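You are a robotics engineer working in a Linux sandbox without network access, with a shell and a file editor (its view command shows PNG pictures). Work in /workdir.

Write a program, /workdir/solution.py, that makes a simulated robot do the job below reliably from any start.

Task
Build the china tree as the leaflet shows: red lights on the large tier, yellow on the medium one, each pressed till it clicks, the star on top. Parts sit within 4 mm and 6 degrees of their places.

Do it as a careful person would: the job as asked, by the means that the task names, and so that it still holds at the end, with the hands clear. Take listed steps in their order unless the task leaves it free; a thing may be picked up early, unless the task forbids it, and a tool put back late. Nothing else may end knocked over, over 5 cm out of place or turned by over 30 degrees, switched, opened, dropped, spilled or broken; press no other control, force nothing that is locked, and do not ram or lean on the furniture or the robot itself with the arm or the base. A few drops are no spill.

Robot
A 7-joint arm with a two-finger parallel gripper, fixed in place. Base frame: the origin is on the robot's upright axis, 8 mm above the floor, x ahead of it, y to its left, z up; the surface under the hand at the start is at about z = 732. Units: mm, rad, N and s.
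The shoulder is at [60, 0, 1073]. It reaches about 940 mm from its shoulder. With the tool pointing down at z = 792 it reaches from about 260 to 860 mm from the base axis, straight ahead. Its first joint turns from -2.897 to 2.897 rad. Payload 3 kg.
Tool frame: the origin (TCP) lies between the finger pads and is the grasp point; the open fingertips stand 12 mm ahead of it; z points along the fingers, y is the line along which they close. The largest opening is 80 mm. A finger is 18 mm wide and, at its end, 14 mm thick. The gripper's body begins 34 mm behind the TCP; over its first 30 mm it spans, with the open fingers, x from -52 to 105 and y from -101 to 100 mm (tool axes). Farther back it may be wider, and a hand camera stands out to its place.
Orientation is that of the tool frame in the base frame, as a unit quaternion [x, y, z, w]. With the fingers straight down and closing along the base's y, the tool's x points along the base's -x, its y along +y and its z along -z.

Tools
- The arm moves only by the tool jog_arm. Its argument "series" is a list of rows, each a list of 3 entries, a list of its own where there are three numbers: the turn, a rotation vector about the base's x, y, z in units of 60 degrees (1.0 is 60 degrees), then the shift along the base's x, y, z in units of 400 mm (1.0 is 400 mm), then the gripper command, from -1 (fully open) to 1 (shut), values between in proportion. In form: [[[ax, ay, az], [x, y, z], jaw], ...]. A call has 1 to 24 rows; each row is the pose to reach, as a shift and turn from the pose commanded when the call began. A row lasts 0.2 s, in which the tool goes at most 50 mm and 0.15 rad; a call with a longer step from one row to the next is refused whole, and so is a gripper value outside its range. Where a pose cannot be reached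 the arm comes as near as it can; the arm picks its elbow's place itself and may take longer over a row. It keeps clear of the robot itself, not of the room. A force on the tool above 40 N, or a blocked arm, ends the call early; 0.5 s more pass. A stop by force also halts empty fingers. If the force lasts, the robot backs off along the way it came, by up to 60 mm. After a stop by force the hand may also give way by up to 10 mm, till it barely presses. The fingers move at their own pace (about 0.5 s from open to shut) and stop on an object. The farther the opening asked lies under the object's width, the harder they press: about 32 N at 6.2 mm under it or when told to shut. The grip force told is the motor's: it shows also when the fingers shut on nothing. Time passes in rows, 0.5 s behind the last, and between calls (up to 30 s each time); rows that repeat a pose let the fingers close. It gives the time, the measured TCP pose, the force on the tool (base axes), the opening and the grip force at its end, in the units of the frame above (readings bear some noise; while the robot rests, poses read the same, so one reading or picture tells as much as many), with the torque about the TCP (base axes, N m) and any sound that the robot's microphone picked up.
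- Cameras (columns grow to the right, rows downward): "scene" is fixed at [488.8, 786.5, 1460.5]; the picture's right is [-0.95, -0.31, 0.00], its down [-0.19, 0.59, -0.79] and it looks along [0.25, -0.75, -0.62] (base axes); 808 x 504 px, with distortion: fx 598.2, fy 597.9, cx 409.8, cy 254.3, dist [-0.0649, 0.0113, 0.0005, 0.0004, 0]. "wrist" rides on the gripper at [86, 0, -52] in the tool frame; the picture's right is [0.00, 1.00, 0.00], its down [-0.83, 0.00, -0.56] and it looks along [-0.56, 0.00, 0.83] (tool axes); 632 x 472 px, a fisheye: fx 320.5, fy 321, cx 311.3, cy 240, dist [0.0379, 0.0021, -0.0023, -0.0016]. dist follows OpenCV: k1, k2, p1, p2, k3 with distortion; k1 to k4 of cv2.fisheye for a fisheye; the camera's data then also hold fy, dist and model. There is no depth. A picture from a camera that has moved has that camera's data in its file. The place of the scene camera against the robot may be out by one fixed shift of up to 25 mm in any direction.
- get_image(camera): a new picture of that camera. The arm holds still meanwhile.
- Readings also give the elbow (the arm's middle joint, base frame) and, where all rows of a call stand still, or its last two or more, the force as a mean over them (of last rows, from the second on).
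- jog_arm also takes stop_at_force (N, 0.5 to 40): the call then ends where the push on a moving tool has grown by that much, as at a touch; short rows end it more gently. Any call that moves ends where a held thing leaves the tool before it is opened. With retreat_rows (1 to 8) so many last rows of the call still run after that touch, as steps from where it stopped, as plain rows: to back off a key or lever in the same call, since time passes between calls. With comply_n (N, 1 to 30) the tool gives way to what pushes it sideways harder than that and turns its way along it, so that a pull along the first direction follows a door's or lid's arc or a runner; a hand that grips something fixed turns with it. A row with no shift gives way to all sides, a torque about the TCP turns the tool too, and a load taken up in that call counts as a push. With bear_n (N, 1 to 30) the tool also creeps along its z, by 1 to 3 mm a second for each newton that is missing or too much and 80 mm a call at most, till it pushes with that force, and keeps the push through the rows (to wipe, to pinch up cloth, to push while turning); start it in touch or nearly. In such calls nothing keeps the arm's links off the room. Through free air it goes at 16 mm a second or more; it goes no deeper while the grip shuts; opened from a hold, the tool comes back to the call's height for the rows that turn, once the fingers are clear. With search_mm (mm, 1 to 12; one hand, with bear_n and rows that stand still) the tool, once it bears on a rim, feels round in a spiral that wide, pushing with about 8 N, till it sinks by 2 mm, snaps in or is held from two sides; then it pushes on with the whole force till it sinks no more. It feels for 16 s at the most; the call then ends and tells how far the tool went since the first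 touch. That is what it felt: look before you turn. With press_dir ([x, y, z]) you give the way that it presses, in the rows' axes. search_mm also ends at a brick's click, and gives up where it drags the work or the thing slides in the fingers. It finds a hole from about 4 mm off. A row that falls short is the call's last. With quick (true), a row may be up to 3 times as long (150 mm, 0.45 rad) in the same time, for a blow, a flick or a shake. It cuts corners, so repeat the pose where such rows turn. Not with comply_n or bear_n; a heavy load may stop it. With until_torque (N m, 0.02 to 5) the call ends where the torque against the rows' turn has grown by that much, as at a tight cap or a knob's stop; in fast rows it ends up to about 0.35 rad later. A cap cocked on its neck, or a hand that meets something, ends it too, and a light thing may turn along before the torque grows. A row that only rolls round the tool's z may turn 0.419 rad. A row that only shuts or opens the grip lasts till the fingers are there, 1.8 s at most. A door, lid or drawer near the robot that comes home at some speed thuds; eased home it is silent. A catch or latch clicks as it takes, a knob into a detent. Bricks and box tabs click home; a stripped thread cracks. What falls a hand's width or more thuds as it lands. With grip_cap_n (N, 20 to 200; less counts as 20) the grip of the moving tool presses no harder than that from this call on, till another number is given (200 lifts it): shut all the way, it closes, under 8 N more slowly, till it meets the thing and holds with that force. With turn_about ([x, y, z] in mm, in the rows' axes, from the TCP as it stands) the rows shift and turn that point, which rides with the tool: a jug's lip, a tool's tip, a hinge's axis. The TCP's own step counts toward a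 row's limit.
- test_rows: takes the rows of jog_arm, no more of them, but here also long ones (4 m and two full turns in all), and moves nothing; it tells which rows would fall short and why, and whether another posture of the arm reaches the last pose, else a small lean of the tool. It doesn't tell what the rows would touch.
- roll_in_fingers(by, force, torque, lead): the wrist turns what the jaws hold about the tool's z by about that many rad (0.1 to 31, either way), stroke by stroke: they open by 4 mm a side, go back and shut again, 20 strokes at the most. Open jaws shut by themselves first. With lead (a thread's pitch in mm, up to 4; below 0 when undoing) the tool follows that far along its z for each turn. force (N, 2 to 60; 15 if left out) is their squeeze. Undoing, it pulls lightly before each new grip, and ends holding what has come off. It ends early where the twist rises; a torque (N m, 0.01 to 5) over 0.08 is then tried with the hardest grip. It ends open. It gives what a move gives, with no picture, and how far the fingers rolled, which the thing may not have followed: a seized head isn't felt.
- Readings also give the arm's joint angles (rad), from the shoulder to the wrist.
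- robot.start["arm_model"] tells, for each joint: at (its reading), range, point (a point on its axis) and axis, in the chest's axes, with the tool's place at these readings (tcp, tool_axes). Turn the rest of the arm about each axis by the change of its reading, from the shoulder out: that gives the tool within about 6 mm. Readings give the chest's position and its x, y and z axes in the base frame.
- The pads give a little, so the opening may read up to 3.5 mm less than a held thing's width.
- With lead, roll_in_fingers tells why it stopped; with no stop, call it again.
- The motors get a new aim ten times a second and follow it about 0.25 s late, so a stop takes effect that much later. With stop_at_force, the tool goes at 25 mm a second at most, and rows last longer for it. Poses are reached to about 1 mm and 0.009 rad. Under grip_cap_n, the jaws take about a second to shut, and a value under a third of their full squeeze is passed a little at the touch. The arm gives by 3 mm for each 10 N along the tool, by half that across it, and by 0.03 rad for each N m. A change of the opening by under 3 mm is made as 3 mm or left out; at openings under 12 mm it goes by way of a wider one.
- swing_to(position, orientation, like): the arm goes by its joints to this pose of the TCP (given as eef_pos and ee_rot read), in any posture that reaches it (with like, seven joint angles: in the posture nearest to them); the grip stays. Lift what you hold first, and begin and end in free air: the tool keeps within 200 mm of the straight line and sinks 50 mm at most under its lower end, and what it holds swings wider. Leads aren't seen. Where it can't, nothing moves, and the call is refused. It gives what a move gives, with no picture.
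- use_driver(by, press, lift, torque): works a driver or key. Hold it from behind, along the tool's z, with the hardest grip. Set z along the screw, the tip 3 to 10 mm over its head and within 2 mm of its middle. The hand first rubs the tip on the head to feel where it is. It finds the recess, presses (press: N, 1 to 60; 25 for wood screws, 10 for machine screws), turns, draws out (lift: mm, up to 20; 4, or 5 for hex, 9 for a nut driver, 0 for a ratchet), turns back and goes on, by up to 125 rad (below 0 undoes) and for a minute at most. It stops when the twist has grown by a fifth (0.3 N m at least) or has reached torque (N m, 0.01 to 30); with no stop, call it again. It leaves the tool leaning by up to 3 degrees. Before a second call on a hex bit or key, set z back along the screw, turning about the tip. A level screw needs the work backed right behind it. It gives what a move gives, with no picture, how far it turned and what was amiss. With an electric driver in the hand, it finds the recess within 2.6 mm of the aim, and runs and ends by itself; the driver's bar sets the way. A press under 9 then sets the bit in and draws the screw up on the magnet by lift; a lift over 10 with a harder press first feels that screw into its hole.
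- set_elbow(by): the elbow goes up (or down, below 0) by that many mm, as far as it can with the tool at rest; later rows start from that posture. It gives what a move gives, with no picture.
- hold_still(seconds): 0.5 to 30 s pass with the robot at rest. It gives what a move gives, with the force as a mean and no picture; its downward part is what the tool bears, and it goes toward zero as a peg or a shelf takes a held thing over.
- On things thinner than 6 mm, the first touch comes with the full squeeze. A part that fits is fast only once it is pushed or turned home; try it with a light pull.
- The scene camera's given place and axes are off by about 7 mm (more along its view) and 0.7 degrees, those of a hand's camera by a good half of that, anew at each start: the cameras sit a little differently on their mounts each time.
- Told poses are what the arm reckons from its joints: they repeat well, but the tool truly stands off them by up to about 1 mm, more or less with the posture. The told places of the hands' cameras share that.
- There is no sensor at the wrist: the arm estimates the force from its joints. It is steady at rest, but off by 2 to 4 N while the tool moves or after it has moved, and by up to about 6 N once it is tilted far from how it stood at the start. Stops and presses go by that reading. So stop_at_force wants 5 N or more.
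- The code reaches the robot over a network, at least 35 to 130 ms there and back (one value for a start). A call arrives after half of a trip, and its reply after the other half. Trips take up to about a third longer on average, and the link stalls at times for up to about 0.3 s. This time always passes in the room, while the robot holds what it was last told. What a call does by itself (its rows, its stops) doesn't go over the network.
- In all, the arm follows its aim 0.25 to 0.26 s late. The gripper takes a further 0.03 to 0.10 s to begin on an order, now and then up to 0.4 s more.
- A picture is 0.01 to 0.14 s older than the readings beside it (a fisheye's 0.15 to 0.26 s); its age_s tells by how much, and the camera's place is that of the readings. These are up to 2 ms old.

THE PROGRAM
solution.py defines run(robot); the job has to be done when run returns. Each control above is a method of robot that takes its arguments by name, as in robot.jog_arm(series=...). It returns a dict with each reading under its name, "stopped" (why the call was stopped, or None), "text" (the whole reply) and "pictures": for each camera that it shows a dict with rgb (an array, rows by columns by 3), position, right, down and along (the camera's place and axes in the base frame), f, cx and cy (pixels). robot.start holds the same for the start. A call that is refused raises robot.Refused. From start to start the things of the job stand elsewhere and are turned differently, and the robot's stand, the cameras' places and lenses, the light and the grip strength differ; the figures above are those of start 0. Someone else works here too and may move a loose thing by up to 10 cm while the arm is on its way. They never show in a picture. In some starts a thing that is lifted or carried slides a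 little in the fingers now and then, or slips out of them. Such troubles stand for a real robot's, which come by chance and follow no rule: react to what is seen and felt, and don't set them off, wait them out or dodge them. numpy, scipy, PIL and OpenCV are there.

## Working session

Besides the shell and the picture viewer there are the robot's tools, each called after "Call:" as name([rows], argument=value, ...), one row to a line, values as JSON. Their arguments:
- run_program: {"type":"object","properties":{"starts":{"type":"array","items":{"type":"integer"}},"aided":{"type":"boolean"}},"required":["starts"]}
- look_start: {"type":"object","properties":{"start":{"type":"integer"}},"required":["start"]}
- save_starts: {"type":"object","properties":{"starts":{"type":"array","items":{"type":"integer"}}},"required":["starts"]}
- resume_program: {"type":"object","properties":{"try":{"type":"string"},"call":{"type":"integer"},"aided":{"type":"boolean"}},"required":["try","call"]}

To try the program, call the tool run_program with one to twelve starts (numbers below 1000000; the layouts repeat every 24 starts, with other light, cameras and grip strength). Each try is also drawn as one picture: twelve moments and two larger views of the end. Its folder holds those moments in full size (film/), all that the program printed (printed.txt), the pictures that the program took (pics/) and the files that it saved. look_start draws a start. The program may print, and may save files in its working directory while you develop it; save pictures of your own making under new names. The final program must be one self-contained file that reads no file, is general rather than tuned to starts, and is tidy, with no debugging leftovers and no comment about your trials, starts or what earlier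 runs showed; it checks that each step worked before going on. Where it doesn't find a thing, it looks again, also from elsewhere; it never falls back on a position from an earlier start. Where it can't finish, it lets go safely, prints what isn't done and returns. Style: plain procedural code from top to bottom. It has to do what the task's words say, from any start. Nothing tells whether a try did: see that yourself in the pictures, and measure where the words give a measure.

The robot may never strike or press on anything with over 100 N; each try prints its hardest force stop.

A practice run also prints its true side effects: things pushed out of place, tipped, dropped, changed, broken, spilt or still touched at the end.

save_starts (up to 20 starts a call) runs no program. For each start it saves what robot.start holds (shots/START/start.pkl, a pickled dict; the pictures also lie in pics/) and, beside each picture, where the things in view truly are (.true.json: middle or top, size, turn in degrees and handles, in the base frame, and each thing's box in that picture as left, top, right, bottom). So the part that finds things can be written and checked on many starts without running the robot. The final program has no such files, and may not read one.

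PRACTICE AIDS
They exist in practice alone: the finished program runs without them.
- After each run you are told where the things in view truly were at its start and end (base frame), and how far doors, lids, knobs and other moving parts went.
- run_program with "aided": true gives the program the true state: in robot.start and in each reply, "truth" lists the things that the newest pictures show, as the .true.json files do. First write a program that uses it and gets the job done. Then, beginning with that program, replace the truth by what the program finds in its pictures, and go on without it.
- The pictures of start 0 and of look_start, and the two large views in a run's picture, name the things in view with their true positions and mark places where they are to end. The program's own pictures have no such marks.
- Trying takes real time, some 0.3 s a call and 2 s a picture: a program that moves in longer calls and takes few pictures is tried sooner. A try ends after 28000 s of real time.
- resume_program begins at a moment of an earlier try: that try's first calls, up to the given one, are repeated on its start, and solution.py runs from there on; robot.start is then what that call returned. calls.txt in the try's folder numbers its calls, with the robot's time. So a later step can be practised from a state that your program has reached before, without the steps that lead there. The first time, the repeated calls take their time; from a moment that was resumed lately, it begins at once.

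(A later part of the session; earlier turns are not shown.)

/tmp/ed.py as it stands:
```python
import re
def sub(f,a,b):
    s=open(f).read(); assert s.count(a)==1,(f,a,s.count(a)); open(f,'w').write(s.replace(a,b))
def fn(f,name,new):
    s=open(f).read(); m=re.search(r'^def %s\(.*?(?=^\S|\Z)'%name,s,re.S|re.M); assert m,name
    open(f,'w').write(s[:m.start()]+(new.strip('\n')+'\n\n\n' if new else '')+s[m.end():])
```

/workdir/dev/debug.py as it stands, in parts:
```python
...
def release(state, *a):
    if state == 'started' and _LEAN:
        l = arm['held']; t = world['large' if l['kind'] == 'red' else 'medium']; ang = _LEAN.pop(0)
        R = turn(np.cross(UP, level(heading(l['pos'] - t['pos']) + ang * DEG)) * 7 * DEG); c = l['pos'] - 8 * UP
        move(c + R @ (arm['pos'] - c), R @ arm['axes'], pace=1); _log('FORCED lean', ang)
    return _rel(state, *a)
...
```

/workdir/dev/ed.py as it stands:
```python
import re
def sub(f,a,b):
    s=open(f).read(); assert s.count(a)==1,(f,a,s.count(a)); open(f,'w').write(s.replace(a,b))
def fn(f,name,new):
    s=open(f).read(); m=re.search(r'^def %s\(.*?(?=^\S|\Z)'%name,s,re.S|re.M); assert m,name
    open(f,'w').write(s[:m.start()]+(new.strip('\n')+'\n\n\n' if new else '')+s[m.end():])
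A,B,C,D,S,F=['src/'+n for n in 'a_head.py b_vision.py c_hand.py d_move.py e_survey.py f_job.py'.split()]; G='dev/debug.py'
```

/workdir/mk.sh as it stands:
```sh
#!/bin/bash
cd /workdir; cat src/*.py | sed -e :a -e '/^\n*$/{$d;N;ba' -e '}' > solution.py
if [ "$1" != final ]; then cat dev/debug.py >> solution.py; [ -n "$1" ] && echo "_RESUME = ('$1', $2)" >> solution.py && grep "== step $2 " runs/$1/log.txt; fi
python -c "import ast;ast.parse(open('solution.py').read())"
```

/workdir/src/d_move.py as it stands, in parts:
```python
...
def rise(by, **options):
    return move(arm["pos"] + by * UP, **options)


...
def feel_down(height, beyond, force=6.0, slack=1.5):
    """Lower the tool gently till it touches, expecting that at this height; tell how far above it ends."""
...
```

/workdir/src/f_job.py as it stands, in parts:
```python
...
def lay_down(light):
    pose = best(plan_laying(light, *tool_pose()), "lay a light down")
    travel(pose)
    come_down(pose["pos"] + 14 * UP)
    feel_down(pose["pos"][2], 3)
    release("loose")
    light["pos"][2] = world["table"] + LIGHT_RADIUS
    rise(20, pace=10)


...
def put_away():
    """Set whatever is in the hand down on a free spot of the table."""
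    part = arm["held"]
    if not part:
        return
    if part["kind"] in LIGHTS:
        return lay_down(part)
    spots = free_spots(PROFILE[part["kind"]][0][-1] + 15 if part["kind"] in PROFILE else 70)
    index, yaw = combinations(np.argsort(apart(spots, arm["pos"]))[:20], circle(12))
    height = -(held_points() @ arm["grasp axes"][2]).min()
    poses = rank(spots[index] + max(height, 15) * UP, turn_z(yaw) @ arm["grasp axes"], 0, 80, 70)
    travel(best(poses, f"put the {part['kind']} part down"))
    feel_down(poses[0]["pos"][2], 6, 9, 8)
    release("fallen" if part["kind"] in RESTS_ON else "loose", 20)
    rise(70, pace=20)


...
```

Call:
run_program(starts=[2010,2001,2004,2009], aided=true)

```text
start 2010: the program ran to its end; ended at 1234 s after 799 calls; force stops 2, the hardest at 40 N; side effects: none; picture: runs/063_start2010/film.png
truly, at the start (base frame, mm): china tree plinth middle [437.0, 232.0, 792.0], turned 16.0 degrees; large tree tier middle [513.0, 529.0, 787.0], turned 77.0 degrees; medium tree tier middle [741.0, 61.0, 785.0], turned 148.0 degrees; small tree tier middle [673.0, -180.0, 790.0], turned -96.0 degrees; tree star middle [542.0, -110.0, 788.0], turned -86.0 degrees; red tree light middle [493.0, -124.0, 754.0], turned 76.0 degrees; red tree light middle [595.0, 174.0, 754.0], turned 122.0 degrees; red tree light middle [472.0, 20.0, 754.0], turned -109.0 degrees; red tree light middle [335.0, 81.0, 754.0], turned 45.0 degrees; yellow tree light middle [620.0, 324.0, 754.0], turned 145.0 degrees; yellow tree light middle [413.0, -12.0, 754.0], turned 158.0 degrees; yellow tree light middle [400.0, 100.0, 754.0], turned 82.0 degrees; yellow tree light middle [591.0, 4.0, 754.0], turned -113.0 degrees
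truly, at the end (base frame, mm): large tree tier middle [438.0, 232.0, 821.0], turned 121.0 degrees; medium tree tier middle [439.0, 231.0, 877.0], turned -149.0 degrees; small tree tier middle [439.0, 230.0, 936.0], turned -59.0 degrees; tree star middle [440.0, 230.0, 999.0], turned -59.0 degrees; red tree light middle [524.0, 210.0, 815.0], turned 32.0 degrees; red tree light middle [351.0, 253.0, 815.0], turned 140.0 degrees; red tree light middle [459.0, 318.0, 815.0], turned 61.0 degrees; red tree light middle [416.0, 145.0, 815.0], turned -88.0 degrees; yellow tree light middle [407.0, 284.0, 873.0], turned -149.0 degrees; yellow tree light middle [492.0, 263.0, 873.0], turned 31.0 degrees; yellow tree light middle [385.0, 199.0, 873.0], turned -127.0 degrees; yellow tree light middle [471.0, 178.0, 873.0], turned -69.0 degrees
the large tier with the red lights: a red light does not go into its socket
The tree is built.

start 2001: the program ran to its end; ended at 1044 s after 658 calls; force stops 0; side effects: none; picture: runs/063_start2001/film.png
truly, at the start (base frame, mm): china tree plinth middle [415.0, 604.0, 789.0], turned -48.0 degrees; large tree tier middle [200.0, 764.0, 785.0], turned -43.0 degrees; medium tree tier middle [633.0, 448.0, 783.0], turned -45.0 degrees; small tree tier middle [388.0, 248.0, 788.0], turned -76.0 degrees; tree star middle [564.0, 256.0, 786.0], turned -50.0 degrees; red tree light middle [748.0, 269.0, 752.0], turned 92.0 degrees; red tree light middle [618.0, 271.0, 752.0], turned 47.0 degrees; red tree light middle [687.0, 321.0, 752.0], turned 137.0 degrees; red tree light middle [369.0, 469.0, 752.0], turned 89.0 degrees; yellow tree light middle [515.0, 144.0, 752.0], turned 52.0 degrees; yellow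 tree light middle [581.0, 622.0, 752.0], turned 165.0 degrees; yellow tree light middle [661.0, 202.0, 752.0], turned -112.0 degrees; yellow tree light middle [409.0, 414.0, 752.0], turned 61.0 degrees
truly, at the end (base frame, mm): china tree plinth middle [415.0, 604.0, 789.0], turned -48.0 degrees; large tree tier middle [414.0, 603.0, 819.0], turned -30.0 degrees; medium tree tier middle [413.0, 603.0, 875.0], turned -30.0 degrees; small tree tier middle [413.0, 603.0, 934.0], turned -75.0 degrees; tree star middle [413.0, 603.0, 996.0], turned -30.0 degrees; red tree light middle [328.0, 581.0, 813.0], turned -151.0 degrees; red tree light middle [437.0, 517.0, 813.0], turned -1.0 degrees; red tree light middle [500.0, 626.0, 813.0], turned -31.0 degrees; red tree light middle [392.0, 689.0, 813.0], turned 44.0 degrees; yellow tree light middle [466.0, 572.0, 871.0], turned 16.0 degrees; yellow tree light middle [359.0, 634.0, 871.0], turned 94.0 degrees; yellow tree light middle [382.0, 549.0, 871.0], turned -93.0 degrees; yellow tree light middle [444.0, 656.0, 871.0], turned -24.0 degrees; china tree leaflet middle [559.0, 904.0, 878.0], turned -49.0 degrees
the large tier with the red lights: the red part slipped out of the fingers
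The tree is built.

start 2004: the program ran to its end; ended at 1115 s after 699 calls; force stops 1, the hardest at 60 N; side effects: none; picture: runs/063_start2004/film.png
truly, at the start (base frame, mm): china tree plinth middle [693.0, 271.0, 789.0], turned -92.0 degrees; large tree tier middle [719.0, 592.0, 784.0], turned 122.0 degrees; medium tree tier middle [755.0, 88.0, 782.0], turned -98.0 degrees; small tree tier middle [829.0, -88.0, 787.0], turned 96.0 degrees; tree star middle [584.0, -22.0, 786.0], turned -92.0 degrees; red tree light middle [540.0, 12.0, 751.0], turned 172.0 degrees; red tree light middle [350.0, 123.0, 752.0], turned 177.0 degrees; red tree light middle [652.0, -106.0, 752.0], turned 88.0 degrees; red tree light middle [647.0, 72.0, 752.0], turned 79.0 degrees; yellow tree light middle [751.0, 385.0, 752.0], turned 24.0 degrees; yellow tree light middle [691.0, 402.0, 752.0], turned 98.0 degrees; yellow tree light middle [503.0, 168.0, 752.0], turned -12.0 degrees; yellow tree light middle [585.0, 331.0, 752.0], turned -119.0 degrees
truly, at the end (base frame, mm): china tree plinth middle [693.0, 271.0, 789.0], turned -92.0 degrees; large tree tier middle [692.0, 271.0, 818.0], turned 24.0 degrees; medium tree tier middle [693.0, 271.0, 874.0], turned -66.0 degrees; small tree tier middle [694.0, 271.0, 933.0], turned 114.0 degrees; tree star middle [694.0, 270.0, 996.0], turned -66.0 degrees; red tree light middle [775.0, 239.0, 813.0], turned -5.0 degrees; red tree light middle [660.0, 188.0, 813.0], turned -37.0 degrees; red tree light middle [724.0, 354.0, 813.0], turned 0.0 degrees; red tree light middle [609.0, 304.0, 813.0], turned 86.0 degrees; yellow tree light middle [668.0, 328.0, 871.0], turned 121.0 degrees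; yellow tree light middle [636.0, 247.0, 870.0], turned -141.0 degrees; yellow tree light middle [750.0, 296.0, 871.0], turned 69.0 degrees; yellow tree light middle [718.0, 215.0, 871.0], turned -21.0 degrees
the large tier with the red lights: something is in the hand's way
the large tier with the red lights: the hand was held up (stopped in row 1: the force on the tool passed its limit at 60 N (the readings are from after the stop); the commanded pose is now the measured one)
The tree is built.

start 2009: the program ran to its end; ended at 978 s after 632 calls; force stops 0; side effects: none; picture: runs/063_start2009/film.png
truly, at the start (base frame, mm): china tree plinth middle [608.0, 326.0, 789.0], turned -96.0 degrees; large tree tier middle [573.0, 577.0, 784.0], turned -160.0 degrees; medium tree tier middle [783.0, 59.0, 782.0], turned 43.0 degrees; small tree tier middle [610.0, -168.0, 787.0], turned 1.0 degrees; tree star middle [601.0, -7.0, 786.0], turned -87.0 degrees; red tree light middle [813.0, -92.0, 751.0], turned 106.0 degrees; red tree light middle [491.0, 313.0, 751.0], turned 110.0 degrees; red tree light middle [406.0, 151.0, 751.0], turned -49.0 degrees; red tree light middle [518.0, 18.0, 751.0], turned 110.0 degrees; yellow tree light middle [410.0, 19.0, 751.0], turned 141.0 degrees; yellow tree light middle [775.0, 323.0, 751.0], turned 135.0 degrees; yellow tree light middle [389.0, 311.0, 751.0], turned 106.0 degrees; yellow tree light middle [469.0, 17.0, 751.0], turned -6.0 degrees; drilled teak block middle [597.0, 75.0, 755.0], turned -87.0 degrees
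truly, at the end (base frame, mm): large tree tier middle [608.0, 327.0, 818.0], turned -149.0 degrees; medium tree tier middle [607.0, 326.0, 874.0], turned 32.0 degrees; small tree tier middle [606.0, 326.0, 933.0], turned 32.0 degrees; tree star middle [606.0, 326.0, 996.0], turned -58.0 degrees; red tree light middle [694.0, 305.0, 814.0], turned -59.0 degrees; red tree light middle [586.0, 240.0, 812.0], turned -75.0 degrees; red tree light middle [521.0, 348.0, 812.0], turned 127.0 degrees; red tree light middle [629.0, 413.0, 812.0], turned 0.0 degrees; yellow tree light middle [554.0, 293.0, 870.0], turned -125.0 degrees; yellow tree light middle [574.0, 379.0, 870.0], turned 124.0 degrees; yellow tree light middle [640.0, 274.0, 870.0], turned -101.0 degrees; yellow tree light middle [659.0, 359.0, 870.0], turned -12.0 degrees
the large tier with the red lights: something is in the hand's way
the medium tier with the yellow lights: the medium part slipped out of the fingers
The tree is built.
```

```bash
cd /workdir && for s in 2010 2001 2004 2009; do echo "== $s"; grep -A14 'FORCED blind' runs/063_start$s/log.txt | sed 's/  */ /g' | cut -c1-200; done; echo; grep -B14 -A3 'does not go into its socket' runs/063_start2010/log.txt | sed 's/  */ /g' | cut -c1-200 | head -40; grep 'stopped in' runs/063_start2010/log.txt | sed 's/  */ /g'
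```

```text
== 2010
 87 FORCED blind small [ 671.3 -182.2 747.9]
 87 lay_down red@[327.9 75.5 754. ]/44.0/90.0
 90 travel pose[ 661.4 -212.1 763.6] q[-0.5 0.6 0. 1.9 0.6 0.7 1.2] c3.6 -> None 
 91 ~~ moved jog_arm small [673.0, -180.0, 790.0] [ 7. 14. 0.] 2.0 0 tcp [661.1, -212.1, 777.7] 10.8
 93 feel_down 763.55 3 -> 8.95 
 94 ~~ moved jog_arm red tr [661.0, -213.0, 763.0] [-2. -5. -8.] -230.0 107 tcp [661.3, -212.6, 772.5] 22.8
 99 travel pose[ 659. -216.6 762.7] q[-0.6 0.7 0.1 1.8 1. 1. 0.8] c0.5 -> None 
 101 pic 15
 101 approach red@[ 663.2 -210.6 754.1]/-120.0/90.0 -> False q0.91 true[ 0. -0. 0.9] y-91.0 t107
 104 travel pose[ 656.7 -221.9 762.7] q[-0.6 0.7 0.1 1.8 1. 1. 0.8] c0.2 -> None 
 106 pic 16
 106 approach red@[ 663.2 -209.8 754.1]/-120.0/90.0 -> True q0.91 true[ 0. -0.8 0.9] y-91.0 t107
 108 feel_down 762.70 3 -> -0.40 
 110 grasp red@[ 663.2 -209.8 754.1]/-120.0/90.0 [ 656.7 -221.1 762.7] 22 12.40 -> True 
 110 start_in_socket red@[ 662.7 -209.5 753.7]/-120.0/90.0 large@[312.2 452.1 747.9]/63.6/0.0
== 2001
 64 FORCED blind small [386.8 249.1 745.7]
 64 lay_down red@[624.4 265.6 752.1]/136.0/90.0
 66 * None the held thing left the tool; [513.3, 269.1, 872.7] [0.4, 0.1, -0.1] 0.0
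 67 ~~ moved hold_still red tr [437.0, 267.0, 753.0] [19. 36. -1.] 16.0 90 tcp [514.9, 268.5, 873.3] 0.0
 67 !! travel pose[366.7 229. 759.2] q[ 0.6 0. 0. 2.8 -0. 0.3 -0.1] c1.9 Trouble('the red part slipped out of the fingers')
 67 put_away 
 67 survey 
 70 travel pose[ 328.3 421.9 1095.7] q[ 1. -0.4 -0. 2.6 0. 0.4 -3.1] c0.8 -> None 
 72 pic 13
 73 travel pose[ 503.2 231.1 1095.7] q[ 0.5 -0.4 -0. 2.6 0. 0.4 -3.1] c0.1 -> None 
 75 pic 14
 76 travel pose[ 645.8 418.4 1095.7] q[ 0.6 0.3 0. 1.8 0. 0.5 -3.1] c0.2 -> None 
 78 pic 15
 79 travel pose[ 446.5 607.5 1095.7] q[ 1. 0.3 0. 1.8 0. 0.5 -3.1] c0.1 -> None 
 81 pic 16
== 2004
 63 FORCED blind small [826.4 -90.9 745.7]
 63 lay_down red@[645.8 64.3 751.9]/80.0/90.0
 66 travel pose[796.7 -90.7 758.7] q[-0.1 0.9 -0. 1.3 -0. 0.9 -0.6] c2.4 -> None 
 67 ~~ moved jog_arm small [829.0, -88.0, 787.0] [8. 4. 0.] 2.0 0 tcp [797.9, -91.2, 784.4] 36.0
 68 !! lay_down red@[645.8 64.3 751.9]/80.0/90.0 Trouble("something is in the hand's way")
 68 put_away 
 68 lay_down red@[800.1 -98.3 836.1]/120.1/90.1
 71 travel pose[ 613.5 -202.1 758.7] q[-0.4 0.5 0. 2.1 0. 0.6 0.7] c1.9 -> None 
 73 feel_down 758.70 3 -> 0.10 
 75 survey 
 78 travel pose[ 526.4 180. 1095.7] q[ 0.4 -0.4 -0. 2.6 0. 0.4 -3.1] c1.0 -> None 
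 80 pic 13
 81 travel pose[ 553.9 -77.4 1095.7] q[-0.2 -0.4 -0. 2.6 0. 0.4 -3.1] c0.1 -> None 
 83 pic 14
 84 travel pose[ 779.8 -11.4 1095.7] q[-0. 0.3 -0. 1.8 0. 0.5 -3.1] c0.2 -> None 
== 2009
 114 FORCED blind small [ 603.4 -175.7 745.3]
 114 lay_down red@[520.2 9.4 751.4]/108.0/90.0
 117 travel pose[ 604.9 -196.9 758.7] q[-0.3 0.4 0. 2.1 0. 0.6 -2.8] c2.6 -> None 
 119 !! lay_down red@[520.2 9.4 751.4]/108.0/90.0 Trouble("something is in the hand's way")
 119 put_away 
 119 lay_down red@[ 607.6 -203.1 836.2]/120.0/90.0
 122 travel pose[423.8 97.1 758.7] q[ 0.3 0. -0. 2.8 0. 0.3 -2.2] c2.3 -> None 
 124 feel_down 758.70 3 -> -0.10 
 126 survey 
 129 travel pose[ 533.7 160. 1095.3] q[ 0.3 -0.4 -0. 2.6 -0. 0.4 -3.1] c0.4 -> None 
 131 pic 18
 132 travel pose[ 550.2 -98.3 1095.3] q[-0.2 -0.4 -0. 2.6 -0. 0.4 -3.1] c0.1 -> None 
 134 pic 19
 135 travel pose[ 778.8 -42. 1095.3] q[-0.1 0.3 -0. 1.8 -0. 0.5 -3.1] c0.2 -> None 
 137 pic 20

 229 * None [273.8, 363.9, 792.6] [-1.4, 5.8, 17.8] 10.8 red789/20
 231 push -0.5/4 -0.1/8 0.1/11 0.3/18 0.1/3 
 233 pic 30
 233 check_held red@[273.9 373.1 806.8]/-176.5/0.1 -> None q0.88 true[ 0.1 -0.1 -1.3] y-101.0 t21
 235 feel_down 794.19 0 -> 0.21 
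 238 * None [275.9, 355.8, 794.3] [1.5, 2.2, 16.2] 10.8 red790/21
 240 push -1.7/4 -1.6/9 -1.6/16 -1.9/0 
 242 pic 31
 242 check_held red@[275.1 365.9 806.4]/-176.5/0.1 -> None q0.88 true[-0.1 0.1 -1.9] y-102.0 t21
 244 feel_down 794.39 0 -> 0.21 
 248 * None [274.6, 364.9, 791.3] [1.9, 2.7, 13.2] 10.8 red787/22
 249 * None [274.6, 364.8, 791.0] [1.3, 2.8, 16.3] 10.8 red787/22
 251 push -0.8/6 0.9/8 1.0/8 1.6/13 1.9/16 0.8/5 
 253 pic 32
 253 !! start_in_socket red@[ 662.7 -209.5 753.7]/-120.0/90.0 large@[312.2 452.1 747.9]/63.6/0.0 Trouble('a red light does not go into its socket')
 253 put_away 
 253 lay_down red@[274.6 375.6 806.8]/-176.5/0.1
 257 travel pose[ 585.2 -275.5 763.7] q[-0.7 0.5 0.1 2.1 1.5 0.7 0.7] c3.9 -> None 
 714 * snap stopped in row 9: the force on [428.6, 247.0, 905.1] [-0.4, 0.8, 0.6] 80.1 med877/0 yel873/0 yel879/2 yel878/1
 747 * snap stopped in row 9: the force on [453.3, 240.9, 904.9] [0.6, 0.9, -0.1] 80.1 med877/0 yel873/0 yel873/2 yel873/1
 789 * None stopped in row 13: the force o [438.6, 231.5, 1009.6] [0.0, 1.3, 1.5] 8.0 sma936/0 tre999/1
```

```bash
cd /workdir && grep -B22 -A12 'passed its limit at 60' runs/063_start2004/log.txt | sed 's/  */ /g' | cut -c1-220
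```

```text
 282 move_aside yellow@[588.6 338.5 751.9]/-120.0/90.0
 286 travel pose[585.4 333.7 760.7] q[ 0.7 0.7 -0. 1.6 -0.3 1.2 -0.6] c3.5 -> None 
 288 pic 37
 288 approach yellow@[589.4 339.2 751.9]/-120.0/90.0 -> True q1.00 true[-0.1 -0.9 0.1] y-119.0 t90
 290 feel_down 760.65 3 -> -0.15 
 292 grasp yellow@[589.4 339.2 751.9]/-120.0/90.0 [586.1 334.4 760.7] 24 12.40 -> True 
 292 lay_down yellow@[590.6 339. 751.7]/-120.0/90.0
 295 travel pose[ 664.4 -179.6 762. ] q[-0.4 0.7 0. 1.6 0.3 1.1 0.7] c2.2 -> None 
 297 feel_down 761.95 3 -> -0.35 
 299 move_aside yellow@[690.2 409.3 751.9]/-80.0/90.0
 303 travel pose[691.4 402.4 758. ] q[ 0.6 0.9 -0. 1.3 -0. 1. -1.2] c1.3 -> None 
 305 pic 38
 305 approach yellow@[692.4 394. 751.9]/100.0/90.0 -> False q1.00 true[ 0.1 -0.4 0.1] y98.0 t90
 308 travel pose[690.3 405.8 758. ] q[ 0.6 0.9 -0. 1.3 -0. 1. -1.2] c1.1 -> None 
 310 pic 39
 310 approach yellow@[692.4 394. 751.9]/100.0/90.0 -> True q1.00 true[ 0.1 -0.4 0.1] y98.0 t90
 312 feel_down 758.00 3 -> -0.20 
 314 grasp yellow@[692.4 394. 751.9]/100.0/90.0 [690.3 405.8 758. ] 24 12.40 -> True 
 314 lay_down yellow@[692.9 394.1 751.7]/100.0/90.0
 317 travel pose[413.4 76.5 758.1] q[ 0.2 -0. -0. 2.8 0. 0.3 -1.4] c1.9 -> None 
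 319 feel_down 758.10 3 -> -0.10 
 320 * None stopped in row 1: the force on [411.9, 76.9, 758.1] [-0.3, 0.2, 5.2] 18.9 yel752/90
 320 !! lay_down yellow@[692.9 394.1 751.7]/100.0/90.0 Trouble('the hand was held up (stopped in row 1: the force on the tool passed its limit at 60 N (the readings are from after the stop); the commanded pose is now the
 320 put_away 
 320 survey 
 323 travel pose[ 526.4 180. 1095.7] q[ 0.4 -0.4 -0. 2.6 0. 0.4 -3.1] c0.6 -> None 
 325 pic 40
 326 travel pose[ 553.9 -77.4 1095.7] q[-0.2 -0.4 -0. 2.6 0. 0.4 -3.1] c0.1 -> None 
 328 pic 41
 329 travel pose[ 779.8 -11.4 1095.7] q[-0. 0.3 -0. 1.8 0. 0.5 -3.1] c0.2 -> None 
 331 pic 42
 332 travel pose[ 731.7 259.1 1095.7] q[ 0.4 0.3 -0. 1.8 0. 0.5 -3.1] c0.0 -> None 
 334 pic 43
 335 travel pose[ 585.8 491.9 1095.7] q[ 0.8 0.3 -0. 1.8 0. 0.5 -3.1] c0.1 -> None 
 337 pic 44
```

```bash
cd /workdir && python - <<'EOF'
import sys; sys.path.insert(0,'dev')
from ed import *
sub(F, '''    feel_down(pose["pos"][2], 3)
    release("loose")''', '''    feel_down(pose["pos"][2], 3)
    rise(1.0)
    release("loose")''')
sub(F, '''    feel_down(poses[0]["pos"][2], 6, 9, 8)
''', '''    feel_down(poses[0]["pos"][2], 6, 9, 8)
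    rise(1.0)
''')
EOF
./mk.sh; awk 'length>120' src/*.py
```

```text
(no output)
```

Call:
run_program(starts=[2012,2013,2014,2015,2016,2017,2018,2019,2020,2021,2022,2023])

```text
start 2012: the program ran to its end; ended at 1672 s after 1059 calls; force stops 0; side effects: none; picture: runs/064_start2012/film.png
truly, at the start (base frame, mm): china tree plinth middle [598.0, 168.0, 793.0], turned 94.0 degrees; large tree tier middle [654.0, 418.0, 788.0], turned -22.0 degrees; medium tree tier middle [748.0, -39.0, 786.0], turned -86.0 degrees; small tree tier middle [734.0, -307.0, 791.0], turned 108.0 degrees; tree star middle [609.0, -166.0, 789.0], turned -89.0 degrees; red tree light middle [810.0, 147.0, 755.0], turned -116.0 degrees; red tree light middle [508.0, 56.0, 755.0], turned -85.0 degrees; red tree light middle [491.0, 200.0, 755.0], turned 111.0 degrees; red tree light middle [520.0, -57.0, 755.0], turned -122.0 degrees; yellow tree light middle [511.0, -140.0, 755.0], turned 48.0 degrees; yellow tree light middle [738.0, 202.0, 755.0], turned 133.0 degrees; yellow tree light middle [692.0, -159.0, 755.0], turned 55.0 degrees; yellow tree light middle [760.0, 126.0, 755.0], turned -159.0 degrees; drilled teak block middle [607.0, -84.0, 759.0], turned -89.0 degrees
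truly, at the end (base frame, mm): china tree plinth middle [598.0, 168.0, 793.0], turned 94.0 degrees; large tree tier middle [599.0, 168.0, 822.0], turned 17.0 degrees; medium tree tier middle [599.0, 169.0, 878.0], turned -73.0 degrees; small tree tier middle [293.0, 549.0, 791.0], turned 134.0 degrees; tree star middle [739.0, 195.0, 754.0], turned 84.0 degrees; red tree light middle [520.0, 210.0, 816.0], turned 144.0 degrees; red tree light middle [677.0, 126.0, 816.0], turned -72.0 degrees; red tree light middle [557.0, 89.0, 816.0], turned -87.0 degrees; red tree light middle [641.0, 246.0, 816.0], turned 17.0 degrees; yellow tree light middle [658.0, 187.0, 874.0], turned 64.0 degrees; yellow tree light middle [540.0, 151.0, 874.0], turned -180.0 degrees; yellow tree light middle [617.0, 109.0, 874.0], turned -41.0 degrees; yellow tree light middle [581.0, 228.0, 874.0], turned 74.0 degrees; drilled teak block middle [607.0, -84.0, 759.0], turned -89.0 degrees
the star: the star part slipped out of the fingers
the star: no room or reach to take the star
the star: no room or reach to take the star
the star: the small part slipped out of the fingers
the star: no room or reach to take the star
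the star: no room or reach to take the star
the star: the medium part slipped out of the fingers
the star: no room or reach to take the star
the star: no room or reach to take the star
the star: the medium part slipped out of the fingers
Not done: the star

start 2013: the program ran to its end; ended at 902 s after 574 calls; force stops 0; side effects: none; picture: runs/064_start2013/film.png
truly, at the start (base frame, mm): china tree plinth middle [363.0, 597.0, 793.0], turned -38.0 degrees; large tree tier middle [181.0, 786.0, 789.0], turned 21.0 degrees; medium tree tier middle [566.0, 544.0, 787.0], turned -39.0 degrees; small tree tier middle [775.0, 510.0, 792.0], turned 157.0 degrees; tree star middle [557.0, 333.0, 790.0], turned -44.0 degrees; red tree light middle [713.0, 278.0, 756.0], turned 111.0 degrees; red tree light middle [313.0, 320.0, 756.0], turned -162.0 degrees; red tree light middle [403.0, 719.0, 756.0], turned -75.0 degrees; red tree light middle [318.0, 461.0, 756.0], turned -30.0 degrees; yellow tree light middle [433.0, 220.0, 756.0], turned 116.0 degrees; yellow tree light middle [271.0, 414.0, 756.0], turned 16.0 degrees; yellow tree light middle [443.0, 308.0, 756.0], turned -160.0 degrees; yellow tree light middle [219.0, 520.0, 756.0], turned -168.0 degrees; drilled teak block middle [498.0, 390.0, 760.0], turned -44.0 degrees
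truly, at the end (base frame, mm): china tree plinth middle [363.0, 597.0, 793.0], turned -38.0 degrees; large tree tier middle [362.0, 597.0, 823.0], turned -27.0 degrees; medium tree tier middle [362.0, 597.0, 879.0], turned -27.0 degrees; small tree tier middle [363.0, 597.0, 938.0], turned -161.0 degrees; tree star middle [363.0, 597.0, 1000.0], turned -26.0 degrees; red tree light middle [278.0, 569.0, 817.0], turned -147.0 degrees; red tree light middle [335.0, 681.0, 817.0], turned 70.0 degrees; red tree light middle [447.0, 625.0, 817.0], turned -12.0 degrees; red tree light middle [390.0, 512.0, 817.0], turned -29.0 degrees; yellow tree light middle [306.0, 624.0, 875.0], turned 115.0 degrees; yellow tree light middle [417.0, 569.0, 875.0], turned 27.0 degrees; yellow tree light middle [390.0, 652.0, 875.0], turned 62.0 degrees; yellow tree light middle [334.0, 541.0, 875.0], turned -134.0 degrees
The tree is built.

start 2014: the program ran to its end; ended at 1111 s after 682 calls; force stops 0; side effects: none; picture: runs/064_start2014/film.png
truly, at the start (base frame, mm): china tree plinth middle [691.0, 163.0, 777.0], turned 179.0 degrees; large tree tier middle [652.0, 489.0, 773.0], turned 141.0 degrees; medium tree tier middle [720.0, -33.0, 771.0], turned -84.0 degrees; small tree tier middle [784.0, -242.0, 776.0], turned -161.0 degrees; tree star middle [538.0, -149.0, 774.0], turned -90.0 degrees; red tree light middle [544.0, -235.0, 740.0], turned 172.0 degrees; red tree light middle [570.0, 111.0, 740.0], turned 57.0 degrees; red tree light middle [839.0, 185.0, 740.0], turned -94.0 degrees; red tree light middle [338.0, 56.0, 740.0], turned -121.0 degrees; yellow tree light middle [771.0, 288.0, 740.0], turned 22.0 degrees;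 yellow tree light middle [487.0, 138.0, 740.0], turned 128.0 degrees; yellow tree light middle [871.0, 109.0, 740.0], turned -81.0 degrees; yellow tree light middle [580.0, 240.0, 740.0], turned 76.0 degrees; drilled teak block middle [538.0, -67.0, 744.0], turned -90.0 degrees
truly, at the end (base frame, mm): china tree plinth middle [691.0, 163.0, 777.0], turned 179.0 degrees; large tree tier middle [690.0, 163.0, 807.0], turned -165.0 degrees; medium tree tier middle [689.0, 163.0, 863.0], turned -75.0 degrees; small tree tier middle [689.0, 162.0, 922.0], turned -120.0 degrees; tree star middle [689.0, 161.0, 984.0], turned -75.0 degrees; red tree light middle [613.0, 207.0, 801.0], turned 162.0 degrees; red tree light middle [646.0, 86.0, 801.0], turned -50.0 degrees; red tree light middle [767.0, 119.0, 801.0], turned 13.0 degrees; red tree light middle [735.0, 240.0, 801.0], turned 82.0 degrees; yellow tree light middle [673.0, 223.0, 859.0], turned 82.0 degrees; yellow tree light middle [629.0, 146.0, 859.0], turned -135.0 degrees; yellow tree light middle [749.0, 179.0, 859.0], turned -28.0 degrees; yellow tree light middle [705.0, 103.0, 859.0], turned -134.0 degrees; drilled teak block middle [538.0, -67.0, 744.0], turned -91.0 degrees
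the small tier: the small part slipped out of the fingers
The tree is built.

start 2015: the program ran to its end; ended at 971 s after 615 calls; force stops 2, the hardest at 40 N; side effects: none; picture: runs/064_start2015/film.png
truly, at the start (base frame, mm): china tree plinth middle [534.0, 602.0, 786.0], turned 127.0 degrees; large tree tier middle [176.0, 688.0, 781.0], turned -22.0 degrees; medium tree tier middle [728.0, 484.0, 779.0], turned 114.0 degrees; small tree tier middle [706.0, 119.0, 784.0], turned 163.0 degrees; tree star middle [600.0, 240.0, 783.0], turned -50.0 degrees; red tree light middle [462.0, 127.0, 749.0], turned -45.0 degrees; red tree light middle [600.0, 413.0, 749.0], turned 120.0 degrees; red tree light middle [409.0, 267.0, 749.0], turned -106.0 degrees; red tree light middle [304.0, 415.0, 749.0], turned -36.0 degrees; yellow tree light middle [364.0, 398.0, 749.0], turned 31.0 degrees; yellow tree light middle [424.0, 521.0, 749.0], turned 57.0 degrees; yellow tree light middle [686.0, 316.0, 749.0], turned 161.0 degrees; yellow tree light middle [358.0, 491.0, 749.0], turned -73.0 degrees
truly, at the end (base frame, mm): china tree plinth middle [509.0, 569.0, 786.0], turned 127.0 degrees; large tree tier middle [509.0, 569.0, 815.0], turned 142.0 degrees; medium tree tier middle [510.0, 569.0, 871.0], turned 142.0 degrees; small tree tier middle [511.0, 569.0, 930.0], turned -173.0 degrees; tree star middle [511.0, 569.0, 993.0], turned -38.0 degrees; red tree light middle [598.0, 580.0, 809.0], turned -23.0 degrees; red tree light middle [421.0, 559.0, 810.0], turned -127.0 degrees; red tree light middle [520.0, 481.0, 809.0], turned -120.0 degrees; red tree light middle [499.0, 658.0, 809.0], turned 127.0 degrees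; yellow tree light middle [559.0, 531.0, 867.0], turned 10.0 degrees; yellow tree light middle [461.0, 607.0, 867.0], turned 156.0 degrees; yellow tree light middle [548.0, 618.0, 868.0], turned 96.0 degrees; yellow tree light middle [472.0, 520.0, 867.0], turned -98.0 degrees
The tree is built.

start 2016: the program ran to its end; ended at 1015 s after 625 calls; force stops 0; side effects: none; picture: runs/064_start2016/film.png
truly, at the start (base frame, mm): china tree plinth middle [677.0, 57.0, 778.0], turned -90.0 degrees; large tree tier middle [680.0, 318.0, 773.0], turned 12.0 degrees; medium tree tier middle [701.0, -122.0, 771.0], turned -89.0 degrees; small tree tier middle [680.0, -352.0, 776.0], turned -41.0 degrees; tree star middle [542.0, -241.0, 775.0], turned -95.0 degrees; red tree light middle [512.0, -334.0, 740.0], turned 40.0 degrees; red tree light middle [868.0, -222.0, 740.0], turned 155.0 degrees; red tree light middle [406.0, -123.0, 740.0], turned -153.0 degrees; red tree light middle [537.0, 87.0, 740.0], turned 133.0 degrees; yellow tree light middle [824.0, 62.0, 740.0], turned -166.0 degrees; yellow tree light middle [472.0, 16.0, 740.0], turned -60.0 degrees; yellow tree light middle [558.0, 146.0, 740.0], turned -128.0 degrees; yellow tree light middle [443.0, -277.0, 740.0], turned 172.0 degrees; drilled teak block middle [549.0, -159.0, 744.0], turned -95.0 degrees
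truly, at the end (base frame, mm): large tree tier middle [706.0, 128.0, 807.0], turned -79.0 degrees; medium tree tier middle [706.0, 127.0, 863.0], turned -79.0 degrees; small tree tier middle [707.0, 127.0, 922.0], turned 11.0 degrees; tree star middle [708.0, 127.0, 985.0], turned -79.0 degrees; red tree light middle [656.0, 54.0, 801.0], turned -170.0 degrees; red tree light middle [780.0, 78.0, 801.0], turned -11.0 degrees; red tree light middle [632.0, 178.0, 801.0], turned 175.0 degrees; red tree light middle [755.0, 202.0, 801.0], turned 25.0 degrees; yellow tree light middle [694.0, 188.0, 859.0], turned 102.0 degrees; yellow tree light middle [719.0, 66.0, 860.0], turned -41.0 degrees; yellow tree light middle [646.0, 115.0, 859.0], turned -97.0 degrees; yellow tree light middle [767.0, 139.0, 859.0], turned 25.0 degrees; china tree leaflet middle [977.0, 254.0, 867.0], turned -93.0 degrees
The tree is built.

start 2017: the program ran to its end; ended at 1049 s after 635 calls; force stops 0; side effects: none; picture: runs/064_start2017/film.png
truly, at the start (base frame, mm): china tree plinth middle [331.0, 741.0, 776.0], turned -33.0 degrees; large tree tier middle [106.0, 904.0, 771.0], turned -88.0 degrees; medium tree tier middle [518.0, 652.0, 769.0], turned -36.0 degrees; small tree tier middle [619.0, 394.0, 774.0], turned 84.0 degrees; tree star middle [456.0, 431.0, 773.0], turned -44.0 degrees; red tree light middle [174.0, 562.0, 739.0], turned -167.0 degrees; red tree light middle [262.0, 552.0, 739.0], turned 135.0 degrees; red tree light middle [280.0, 405.0, 739.0], turned 78.0 degrees; red tree light middle [328.0, 441.0, 739.0], turned 48.0 degrees; yellow tree light middle [209.0, 450.0, 739.0], turned -24.0 degrees; yellow tree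 light middle [185.0, 712.0, 739.0], turned 61.0 degrees; yellow tree light middle [592.0, 558.0, 739.0], turned -126.0 degrees; yellow tree light middle [458.0, 352.0, 739.0], turned 42.0 degrees; drilled teak block middle [397.0, 489.0, 742.0], turned -44.0 degrees
truly, at the end (base frame, mm): china tree plinth middle [316.0, 702.0, 776.0], turned -33.0 degrees; large tree tier middle [316.0, 703.0, 805.0], turned -110.0 degrees; medium tree tier middle [315.0, 703.0, 861.0], turned -20.0 degrees; small tree tier middle [316.0, 704.0, 920.0], turned 115.0 degrees; tree star middle [317.0, 704.0, 983.0], turned -20.0 degrees; red tree light middle [235.0, 665.0, 799.0], turned 175.0 degrees; red tree light middle [354.0, 622.0, 799.0], turned -96.0 degrees; red tree light middle [396.0, 741.0, 799.0], turned 54.0 degrees; red tree light middle [278.0, 784.0, 799.0], turned -50.0 degrees; yellow tree light middle [294.0, 645.0, 858.0], turned -82.0 degrees; yellow tree light middle [257.0, 724.0, 857.0], turned 135.0 degrees; yellow tree light middle [337.0, 762.0, 858.0], turned 42.0 degrees; yellow tree light middle [374.0, 682.0, 857.0], turned 25.0 degrees
the large tier with the red lights: the red part slipped out of the fingers
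the medium tier with the yellow lights: the yellow part slipped out of the fingers
The tree is built.

start 2018: the program ran to its end; ended at 987 s after 604 calls; force stops 0; side effects: none; picture: runs/064_start2018/film.png
truly, at the start (base frame, mm): china tree plinth middle [244.0, 488.0, 793.0], turned 121.0 degrees; large tree tier middle [151.0, 766.0, 788.0], turned -132.0 degrees; medium tree tier middle [625.0, 656.0, 786.0], turned 137.0 degrees; small tree tier middle [762.0, 350.0, 791.0], turned -72.0 degrees; tree star middle [557.0, 295.0, 790.0], turned -48.0 degrees; red tree light middle [263.0, 284.0, 755.0], turned -73.0 degrees; red tree light middle [313.0, 314.0, 755.0], turned 28.0 degrees; red tree light middle [605.0, 506.0, 755.0], turned 117.0 degrees; red tree light middle [402.0, 538.0, 755.0], turned -47.0 degrees; yellow tree light middle [457.0, 551.0, 755.0], turned 55.0 degrees; yellow tree light middle [615.0, 374.0, 755.0], turned -31.0 degrees; yellow tree light middle [398.0, 328.0, 755.0], turned 89.0 degrees; yellow tree light middle [467.0, 279.0, 755.0], turned -66.0 degrees
truly, at the end (base frame, mm): large tree tier middle [243.0, 487.0, 822.0], turned -110.0 degrees; medium tree tier middle [243.0, 488.0, 878.0], turned 70.0 degrees; small tree tier middle [244.0, 487.0, 937.0], turned -19.0 degrees; tree star middle [244.0, 487.0, 1000.0], turned -20.0 degrees; red tree light middle [163.0, 449.0, 816.0], turned 159.0 degrees; red tree light middle [206.0, 568.0, 816.0], turned 63.0 degrees; red tree light middle [281.0, 406.0, 816.0], turned -49.0 degrees; red tree light middle [324.0, 525.0, 816.0], turned -19.0 degrees; yellow tree light middle [185.0, 509.0, 874.0], turned 166.0 degrees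; yellow tree light middle [265.0, 546.0, 874.0], turned 45.0 degrees; yellow tree light middle [222.0, 429.0, 874.0], turned -68.0 degrees; yellow tree light middle [302.0, 467.0, 874.0], turned -56.0 degrees
The tree is built.

start 2019: the program ran to its end; ended at 982 s after 628 calls; force stops 0; side effects: none; picture: runs/064_start2019/film.png
truly, at the start (base frame, mm): china tree plinth middle [291.0, 582.0, 777.0], turned 155.0 degrees; large tree tier middle [118.0, 803.0, 772.0], turned -54.0 degrees; medium tree tier middle [545.0, 548.0, 770.0], turned -35.0 degrees; small tree tier middle [619.0, 407.0, 775.0], turned -40.0 degrees; tree star middle [520.0, 347.0, 774.0], turned -40.0 degrees; red tree light middle [371.0, 686.0, 740.0], turned 154.0 degrees; red tree light middle [731.0, 377.0, 740.0], turned -117.0 degrees; red tree light middle [345.0, 272.0, 740.0], turned 84.0 degrees; red tree light middle [728.0, 459.0, 740.0], turned -119.0 degrees; yellow tree light middle [382.0, 337.0, 740.0], turned 48.0 degrees; yellow tree light middle [460.0, 728.0, 740.0], turned -66.0 degrees; yellow tree light middle [405.0, 757.0, 740.0], turned -156.0 degrees; yellow tree light middle [706.0, 325.0, 740.0], turned 60.0 degrees
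truly, at the end (base frame, mm): china tree plinth middle [291.0, 582.0, 777.0], turned 155.0 degrees; large tree tier middle [291.0, 581.0, 806.0], turned -22.0 degrees; medium tree tier middle [291.0, 580.0, 862.0], turned -22.0 degrees; small tree tier middle [292.0, 579.0, 921.0], turned -22.0 degrees; tree star middle [293.0, 579.0, 984.0], turned -21.0 degrees; red tree light middle [373.0, 616.0, 800.0], turned 69.0 degrees; red tree light middle [256.0, 663.0, 801.0], turned 86.0 degrees; red tree light middle [209.0, 546.0, 801.0], turned 165.0 degrees; red tree light middle [326.0, 499.0, 801.0], turned -83.0 degrees; yellow tree light middle [349.0, 557.0, 858.0], turned -35.0 degrees; yellow tree light middle [268.0, 522.0, 859.0], turned -37.0 degrees; yellow tree light middle [234.0, 603.0, 859.0], turned 46.0 degrees; yellow tree light middle [314.0, 638.0, 859.0], turned 52.0 degrees
The tree is built.

start 2020: the program ran to its end; ended at 1206 s after 761 calls; force stops 2, the hardest at 41 N; side effects: none; picture: runs/064_start2020/film.png
truly, at the start (base frame, mm): china tree plinth middle [705.0, 135.0, 788.0], turned 174.0 degrees; large tree tier middle [679.0, 463.0, 783.0], turned 50.0 degrees; medium tree tier middle [707.0, -97.0, 781.0], turned 84.0 degrees; small tree tier middle [713.0, -255.0, 786.0], turned -95.0 degrees; tree star middle [554.0, -169.0, 785.0], turned -94.0 degrees; red tree light middle [419.0, -136.0, 751.0], turned 170.0 degrees; red tree light middle [541.0, 180.0, 751.0], turned -87.0 degrees; red tree light middle [574.0, -272.0, 751.0], turned 85.0 degrees; red tree light middle [626.0, -276.0, 751.0], turned -60.0 degrees; yellow tree light middle [799.0, 19.0, 751.0], turned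 41.0 degrees; yellow tree light middle [485.0, -266.0, 751.0], turned -123.0 degrees; yellow tree light middle [368.0, 20.0, 751.0], turned 0.0 degrees; yellow tree light middle [574.0, 147.0, 751.0], turned -83.0 degrees
truly, at the end (base frame, mm): china tree plinth middle [706.0, 135.0, 788.0], turned 174.0 degrees; large tree tier middle [706.0, 136.0, 817.0], turned 100.0 degrees; medium tree tier middle [705.0, 135.0, 873.0], turned 100.0 degrees; small tree tier middle [705.0, 135.0, 932.0], turned -80.0 degrees; tree star middle [705.0, 135.0, 995.0], turned 10.0 degrees; red tree light middle [757.0, 208.0, 811.0], turned 10.0 degrees; red tree light middle [654.0, 63.0, 812.0], turned -135.0 degrees; red tree light middle [778.0, 84.0, 811.0], turned 17.0 degrees; red tree light middle [633.0, 187.0, 811.0], turned 160.0 degrees; yellow tree light middle [694.0, 197.0, 869.0], turned 105.0 degrees; yellow tree light middle [715.0, 74.0, 869.0], turned -70.0 degrees; yellow tree light middle [766.0, 146.0, 869.0], turned 11.0 degrees; yellow tree light middle [643.0, 125.0, 870.0], turned -96.0 degrees; china tree leaflet middle [980.0, 298.0, 877.0], turned -97.0 degrees
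the large tier with the red lights: the red part slipped out of the fingers
the large tier with the red lights: a red light does not click
the medium tier with the yellow lights: the yellow part slipped out of the fingers
the star: the star part slipped out of the fingers
The tree is built.

start 2021: the program ran to its end; ended at 1059 s after 670 calls; force stops 2, the hardest at 40 N; side effects: none; picture: runs/064_start2021/film.png
truly, at the start (base frame, mm): china tree plinth middle [460.0, 523.0, 780.0], turned -52.0 degrees; large tree tier middle [213.0, 644.0, 775.0], turned -121.0 degrees; medium tree tier middle [655.0, 419.0, 773.0], turned -48.0 degrees; small tree tier middle [786.0, 325.0, 778.0], turned 33.0 degrees; tree star middle [572.0, 238.0, 777.0], turned -52.0 degrees; red tree light middle [404.0, 384.0, 742.0], turned 2.0 degrees; red tree light middle [593.0, 321.0, 742.0], turned -61.0 degrees; red tree light middle [620.0, 198.0, 742.0], turned 20.0 degrees; red tree light middle [303.0, 362.0, 742.0], turned -42.0 degrees; yellow tree light middle [617.0, 640.0, 742.0], turned -131.0 degrees; yellow tree light middle [407.0, 666.0, 742.0], turned 117.0 degrees; yellow tree light middle [280.0, 430.0, 742.0], turned -101.0 degrees; yellow tree light middle [356.0, 438.0, 742.0], turned 26.0 degrees; drilled teak block middle [521.0, 303.0, 746.0], turned -52.0 degrees
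truly, at the end (base frame, mm): large tree tier middle [460.0, 523.0, 809.0], turned 143.0 degrees; medium tree tier middle [461.0, 523.0, 865.0], turned -37.0 degrees; small tree tier middle [461.0, 522.0, 924.0], turned 53.0 degrees; tree star middle [462.0, 522.0, 987.0], turned -37.0 degrees; red tree light middle [372.0, 510.0, 803.0], turned -155.0 degrees; red tree light middle [548.0, 535.0, 803.0], turned -39.0 degrees; red tree light middle [472.0, 435.0, 803.0], turned -119.0 degrees; red tree light middle [447.0, 611.0, 803.0], turned 67.0 degrees; yellow tree light middle [510.0, 486.0, 861.0], turned 159.0 degrees; yellow tree light middle [411.0, 561.0, 861.0], turned 61.0 degrees; yellow tree light middle [498.0, 573.0, 861.0], turned 41.0 degrees; yellow tree light middle [423.0, 474.0, 861.0], turned -53.0 degrees
the large tier with the red lights: the yellow part slipped out of the fingers
The tree is built.

start 2022: the program ran to its end; ended at 914 s after 585 calls; force stops 0; side effects: none; picture: runs/064_start2022/film.png
truly, at the start (base frame, mm): china tree plinth middle [697.0, 268.0, 785.0], turned -85.0 degrees; large tree tier middle [634.0, 538.0, 781.0], turned 114.0 degrees; medium tree tier middle [788.0, 3.0, 779.0], turned 179.0 degrees; small tree tier middle [576.0, -219.0, 784.0], turned -11.0 degrees; tree star middle [566.0, -66.0, 782.0], turned -90.0 degrees; red tree light middle [521.0, 155.0, 748.0], turned 16.0 degrees; red tree light middle [554.0, 265.0, 748.0], turned 114.0 degrees; red tree light middle [551.0, 218.0, 748.0], turned 172.0 degrees; red tree light middle [702.0, -150.0, 748.0], turned 37.0 degrees; yellow tree light middle [396.0, 96.0, 748.0], turned -27.0 degrees;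 yellow tree light middle [748.0, -126.0, 748.0], turned -79.0 degrees; yellow tree light middle [792.0, 128.0, 748.0], turned -42.0 degrees; yellow tree light middle [711.0, -178.0, 748.0], turned -82.0 degrees; drilled teak block middle [567.0, 16.0, 752.0], turned -90.0 degrees
truly, at the end (base frame, mm): china tree plinth middle [697.0, 268.0, 785.0], turned -85.0 degrees; large tree tier middle [697.0, 267.0, 815.0], turned 112.0 degrees; medium tree tier middle [696.0, 267.0, 871.0], turned -158.0 degrees; small tree tier middle [696.0, 266.0, 930.0], turned 22.0 degrees; tree star middle [697.0, 266.0, 992.0], turned -67.0 degrees; red tree light middle [779.0, 233.0, 809.0], turned 24.0 degrees; red tree light middle [662.0, 185.0, 809.0], turned -82.0 degrees; red tree light middle [614.0, 302.0, 809.0], turned 127.0 degrees; red tree light middle [731.0, 350.0, 809.0], turned -38.0 degrees; yellow tree light middle [673.0, 325.0, 867.0], turned 75.0 degrees; yellow tree light middle [720.0, 210.0, 867.0], turned -100.0 degrees; yellow tree light middle [754.0, 291.0, 867.0], turned 68.0 degrees; yellow tree light middle [639.0, 243.0, 867.0], turned -113.0 degrees; china tree leaflet middle [928.0, 444.0, 874.0], turned -100.0 degrees
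The tree is built.

start 2023: the program ran to its end; ended at 951 s after 618 calls; force stops 2, the hardest at 40 N; side effects: none; picture: runs/064_start2023/film.png
truly, at the start (base frame, mm): china tree plinth middle [607.0, 207.0, 785.0], turned -85.0 degrees; large tree tier middle [614.0, 443.0, 780.0], turned -79.0 degrees; medium tree tier middle [838.0, 125.0, 778.0], turned -114.0 degrees; small tree tier middle [799.0, -102.0, 783.0], turned 130.0 degrees; tree star middle [579.0, -96.0, 782.0], turned -86.0 degrees; red tree light middle [423.0, 35.0, 747.0], turned 76.0 degrees; red tree light middle [407.0, -38.0, 747.0], turned 11.0 degrees; red tree light middle [707.0, -205.0, 747.0], turned -57.0 degrees; red tree light middle [433.0, -96.0, 747.0], turned 101.0 degrees; yellow tree light middle [488.0, -50.0, 747.0], turned 39.0 degrees; yellow tree light middle [499.0, 164.0, 747.0], turned 108.0 degrees; yellow tree light middle [489.0, 15.0, 747.0], turned 69.0 degrees; yellow tree light middle [703.0, 55.0, 747.0], turned -73.0 degrees; drilled teak block middle [573.0, -14.0, 751.0], turned -86.0 degrees
truly, at the end (base frame, mm): china tree plinth middle [607.0, 207.0, 785.0], turned -85.0 degrees; large tree tier middle [606.0, 206.0, 814.0], turned -69.0 degrees; medium tree tier middle [605.0, 206.0, 870.0], turned -69.0 degrees; small tree tier middle [606.0, 205.0, 929.0], turned 156.0 degrees; tree star middle [606.0, 205.0, 992.0], turned -69.0 degrees; red tree light middle [687.0, 169.0, 808.0], turned 20.0 degrees; red tree light middle [569.0, 125.0, 808.0], turned -78.0 degrees; red tree light middle [643.0, 287.0, 808.0], turned 7.0 degrees; red tree light middle [525.0, 243.0, 808.0], turned 125.0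 degrees; yellow tree light middle [663.0, 227.0, 866.0], turned 66.0 degrees; yellow tree light middle [547.0, 184.0, 866.0], turned -116.0 degrees; yellow tree light middle [627.0, 148.0, 866.0], turned -120.0 degrees; yellow tree light middle [583.0, 263.0, 867.0], turned 58.0 degrees
the large tier with the red lights: the red part slipped out of the fingers
The tree is built.
```

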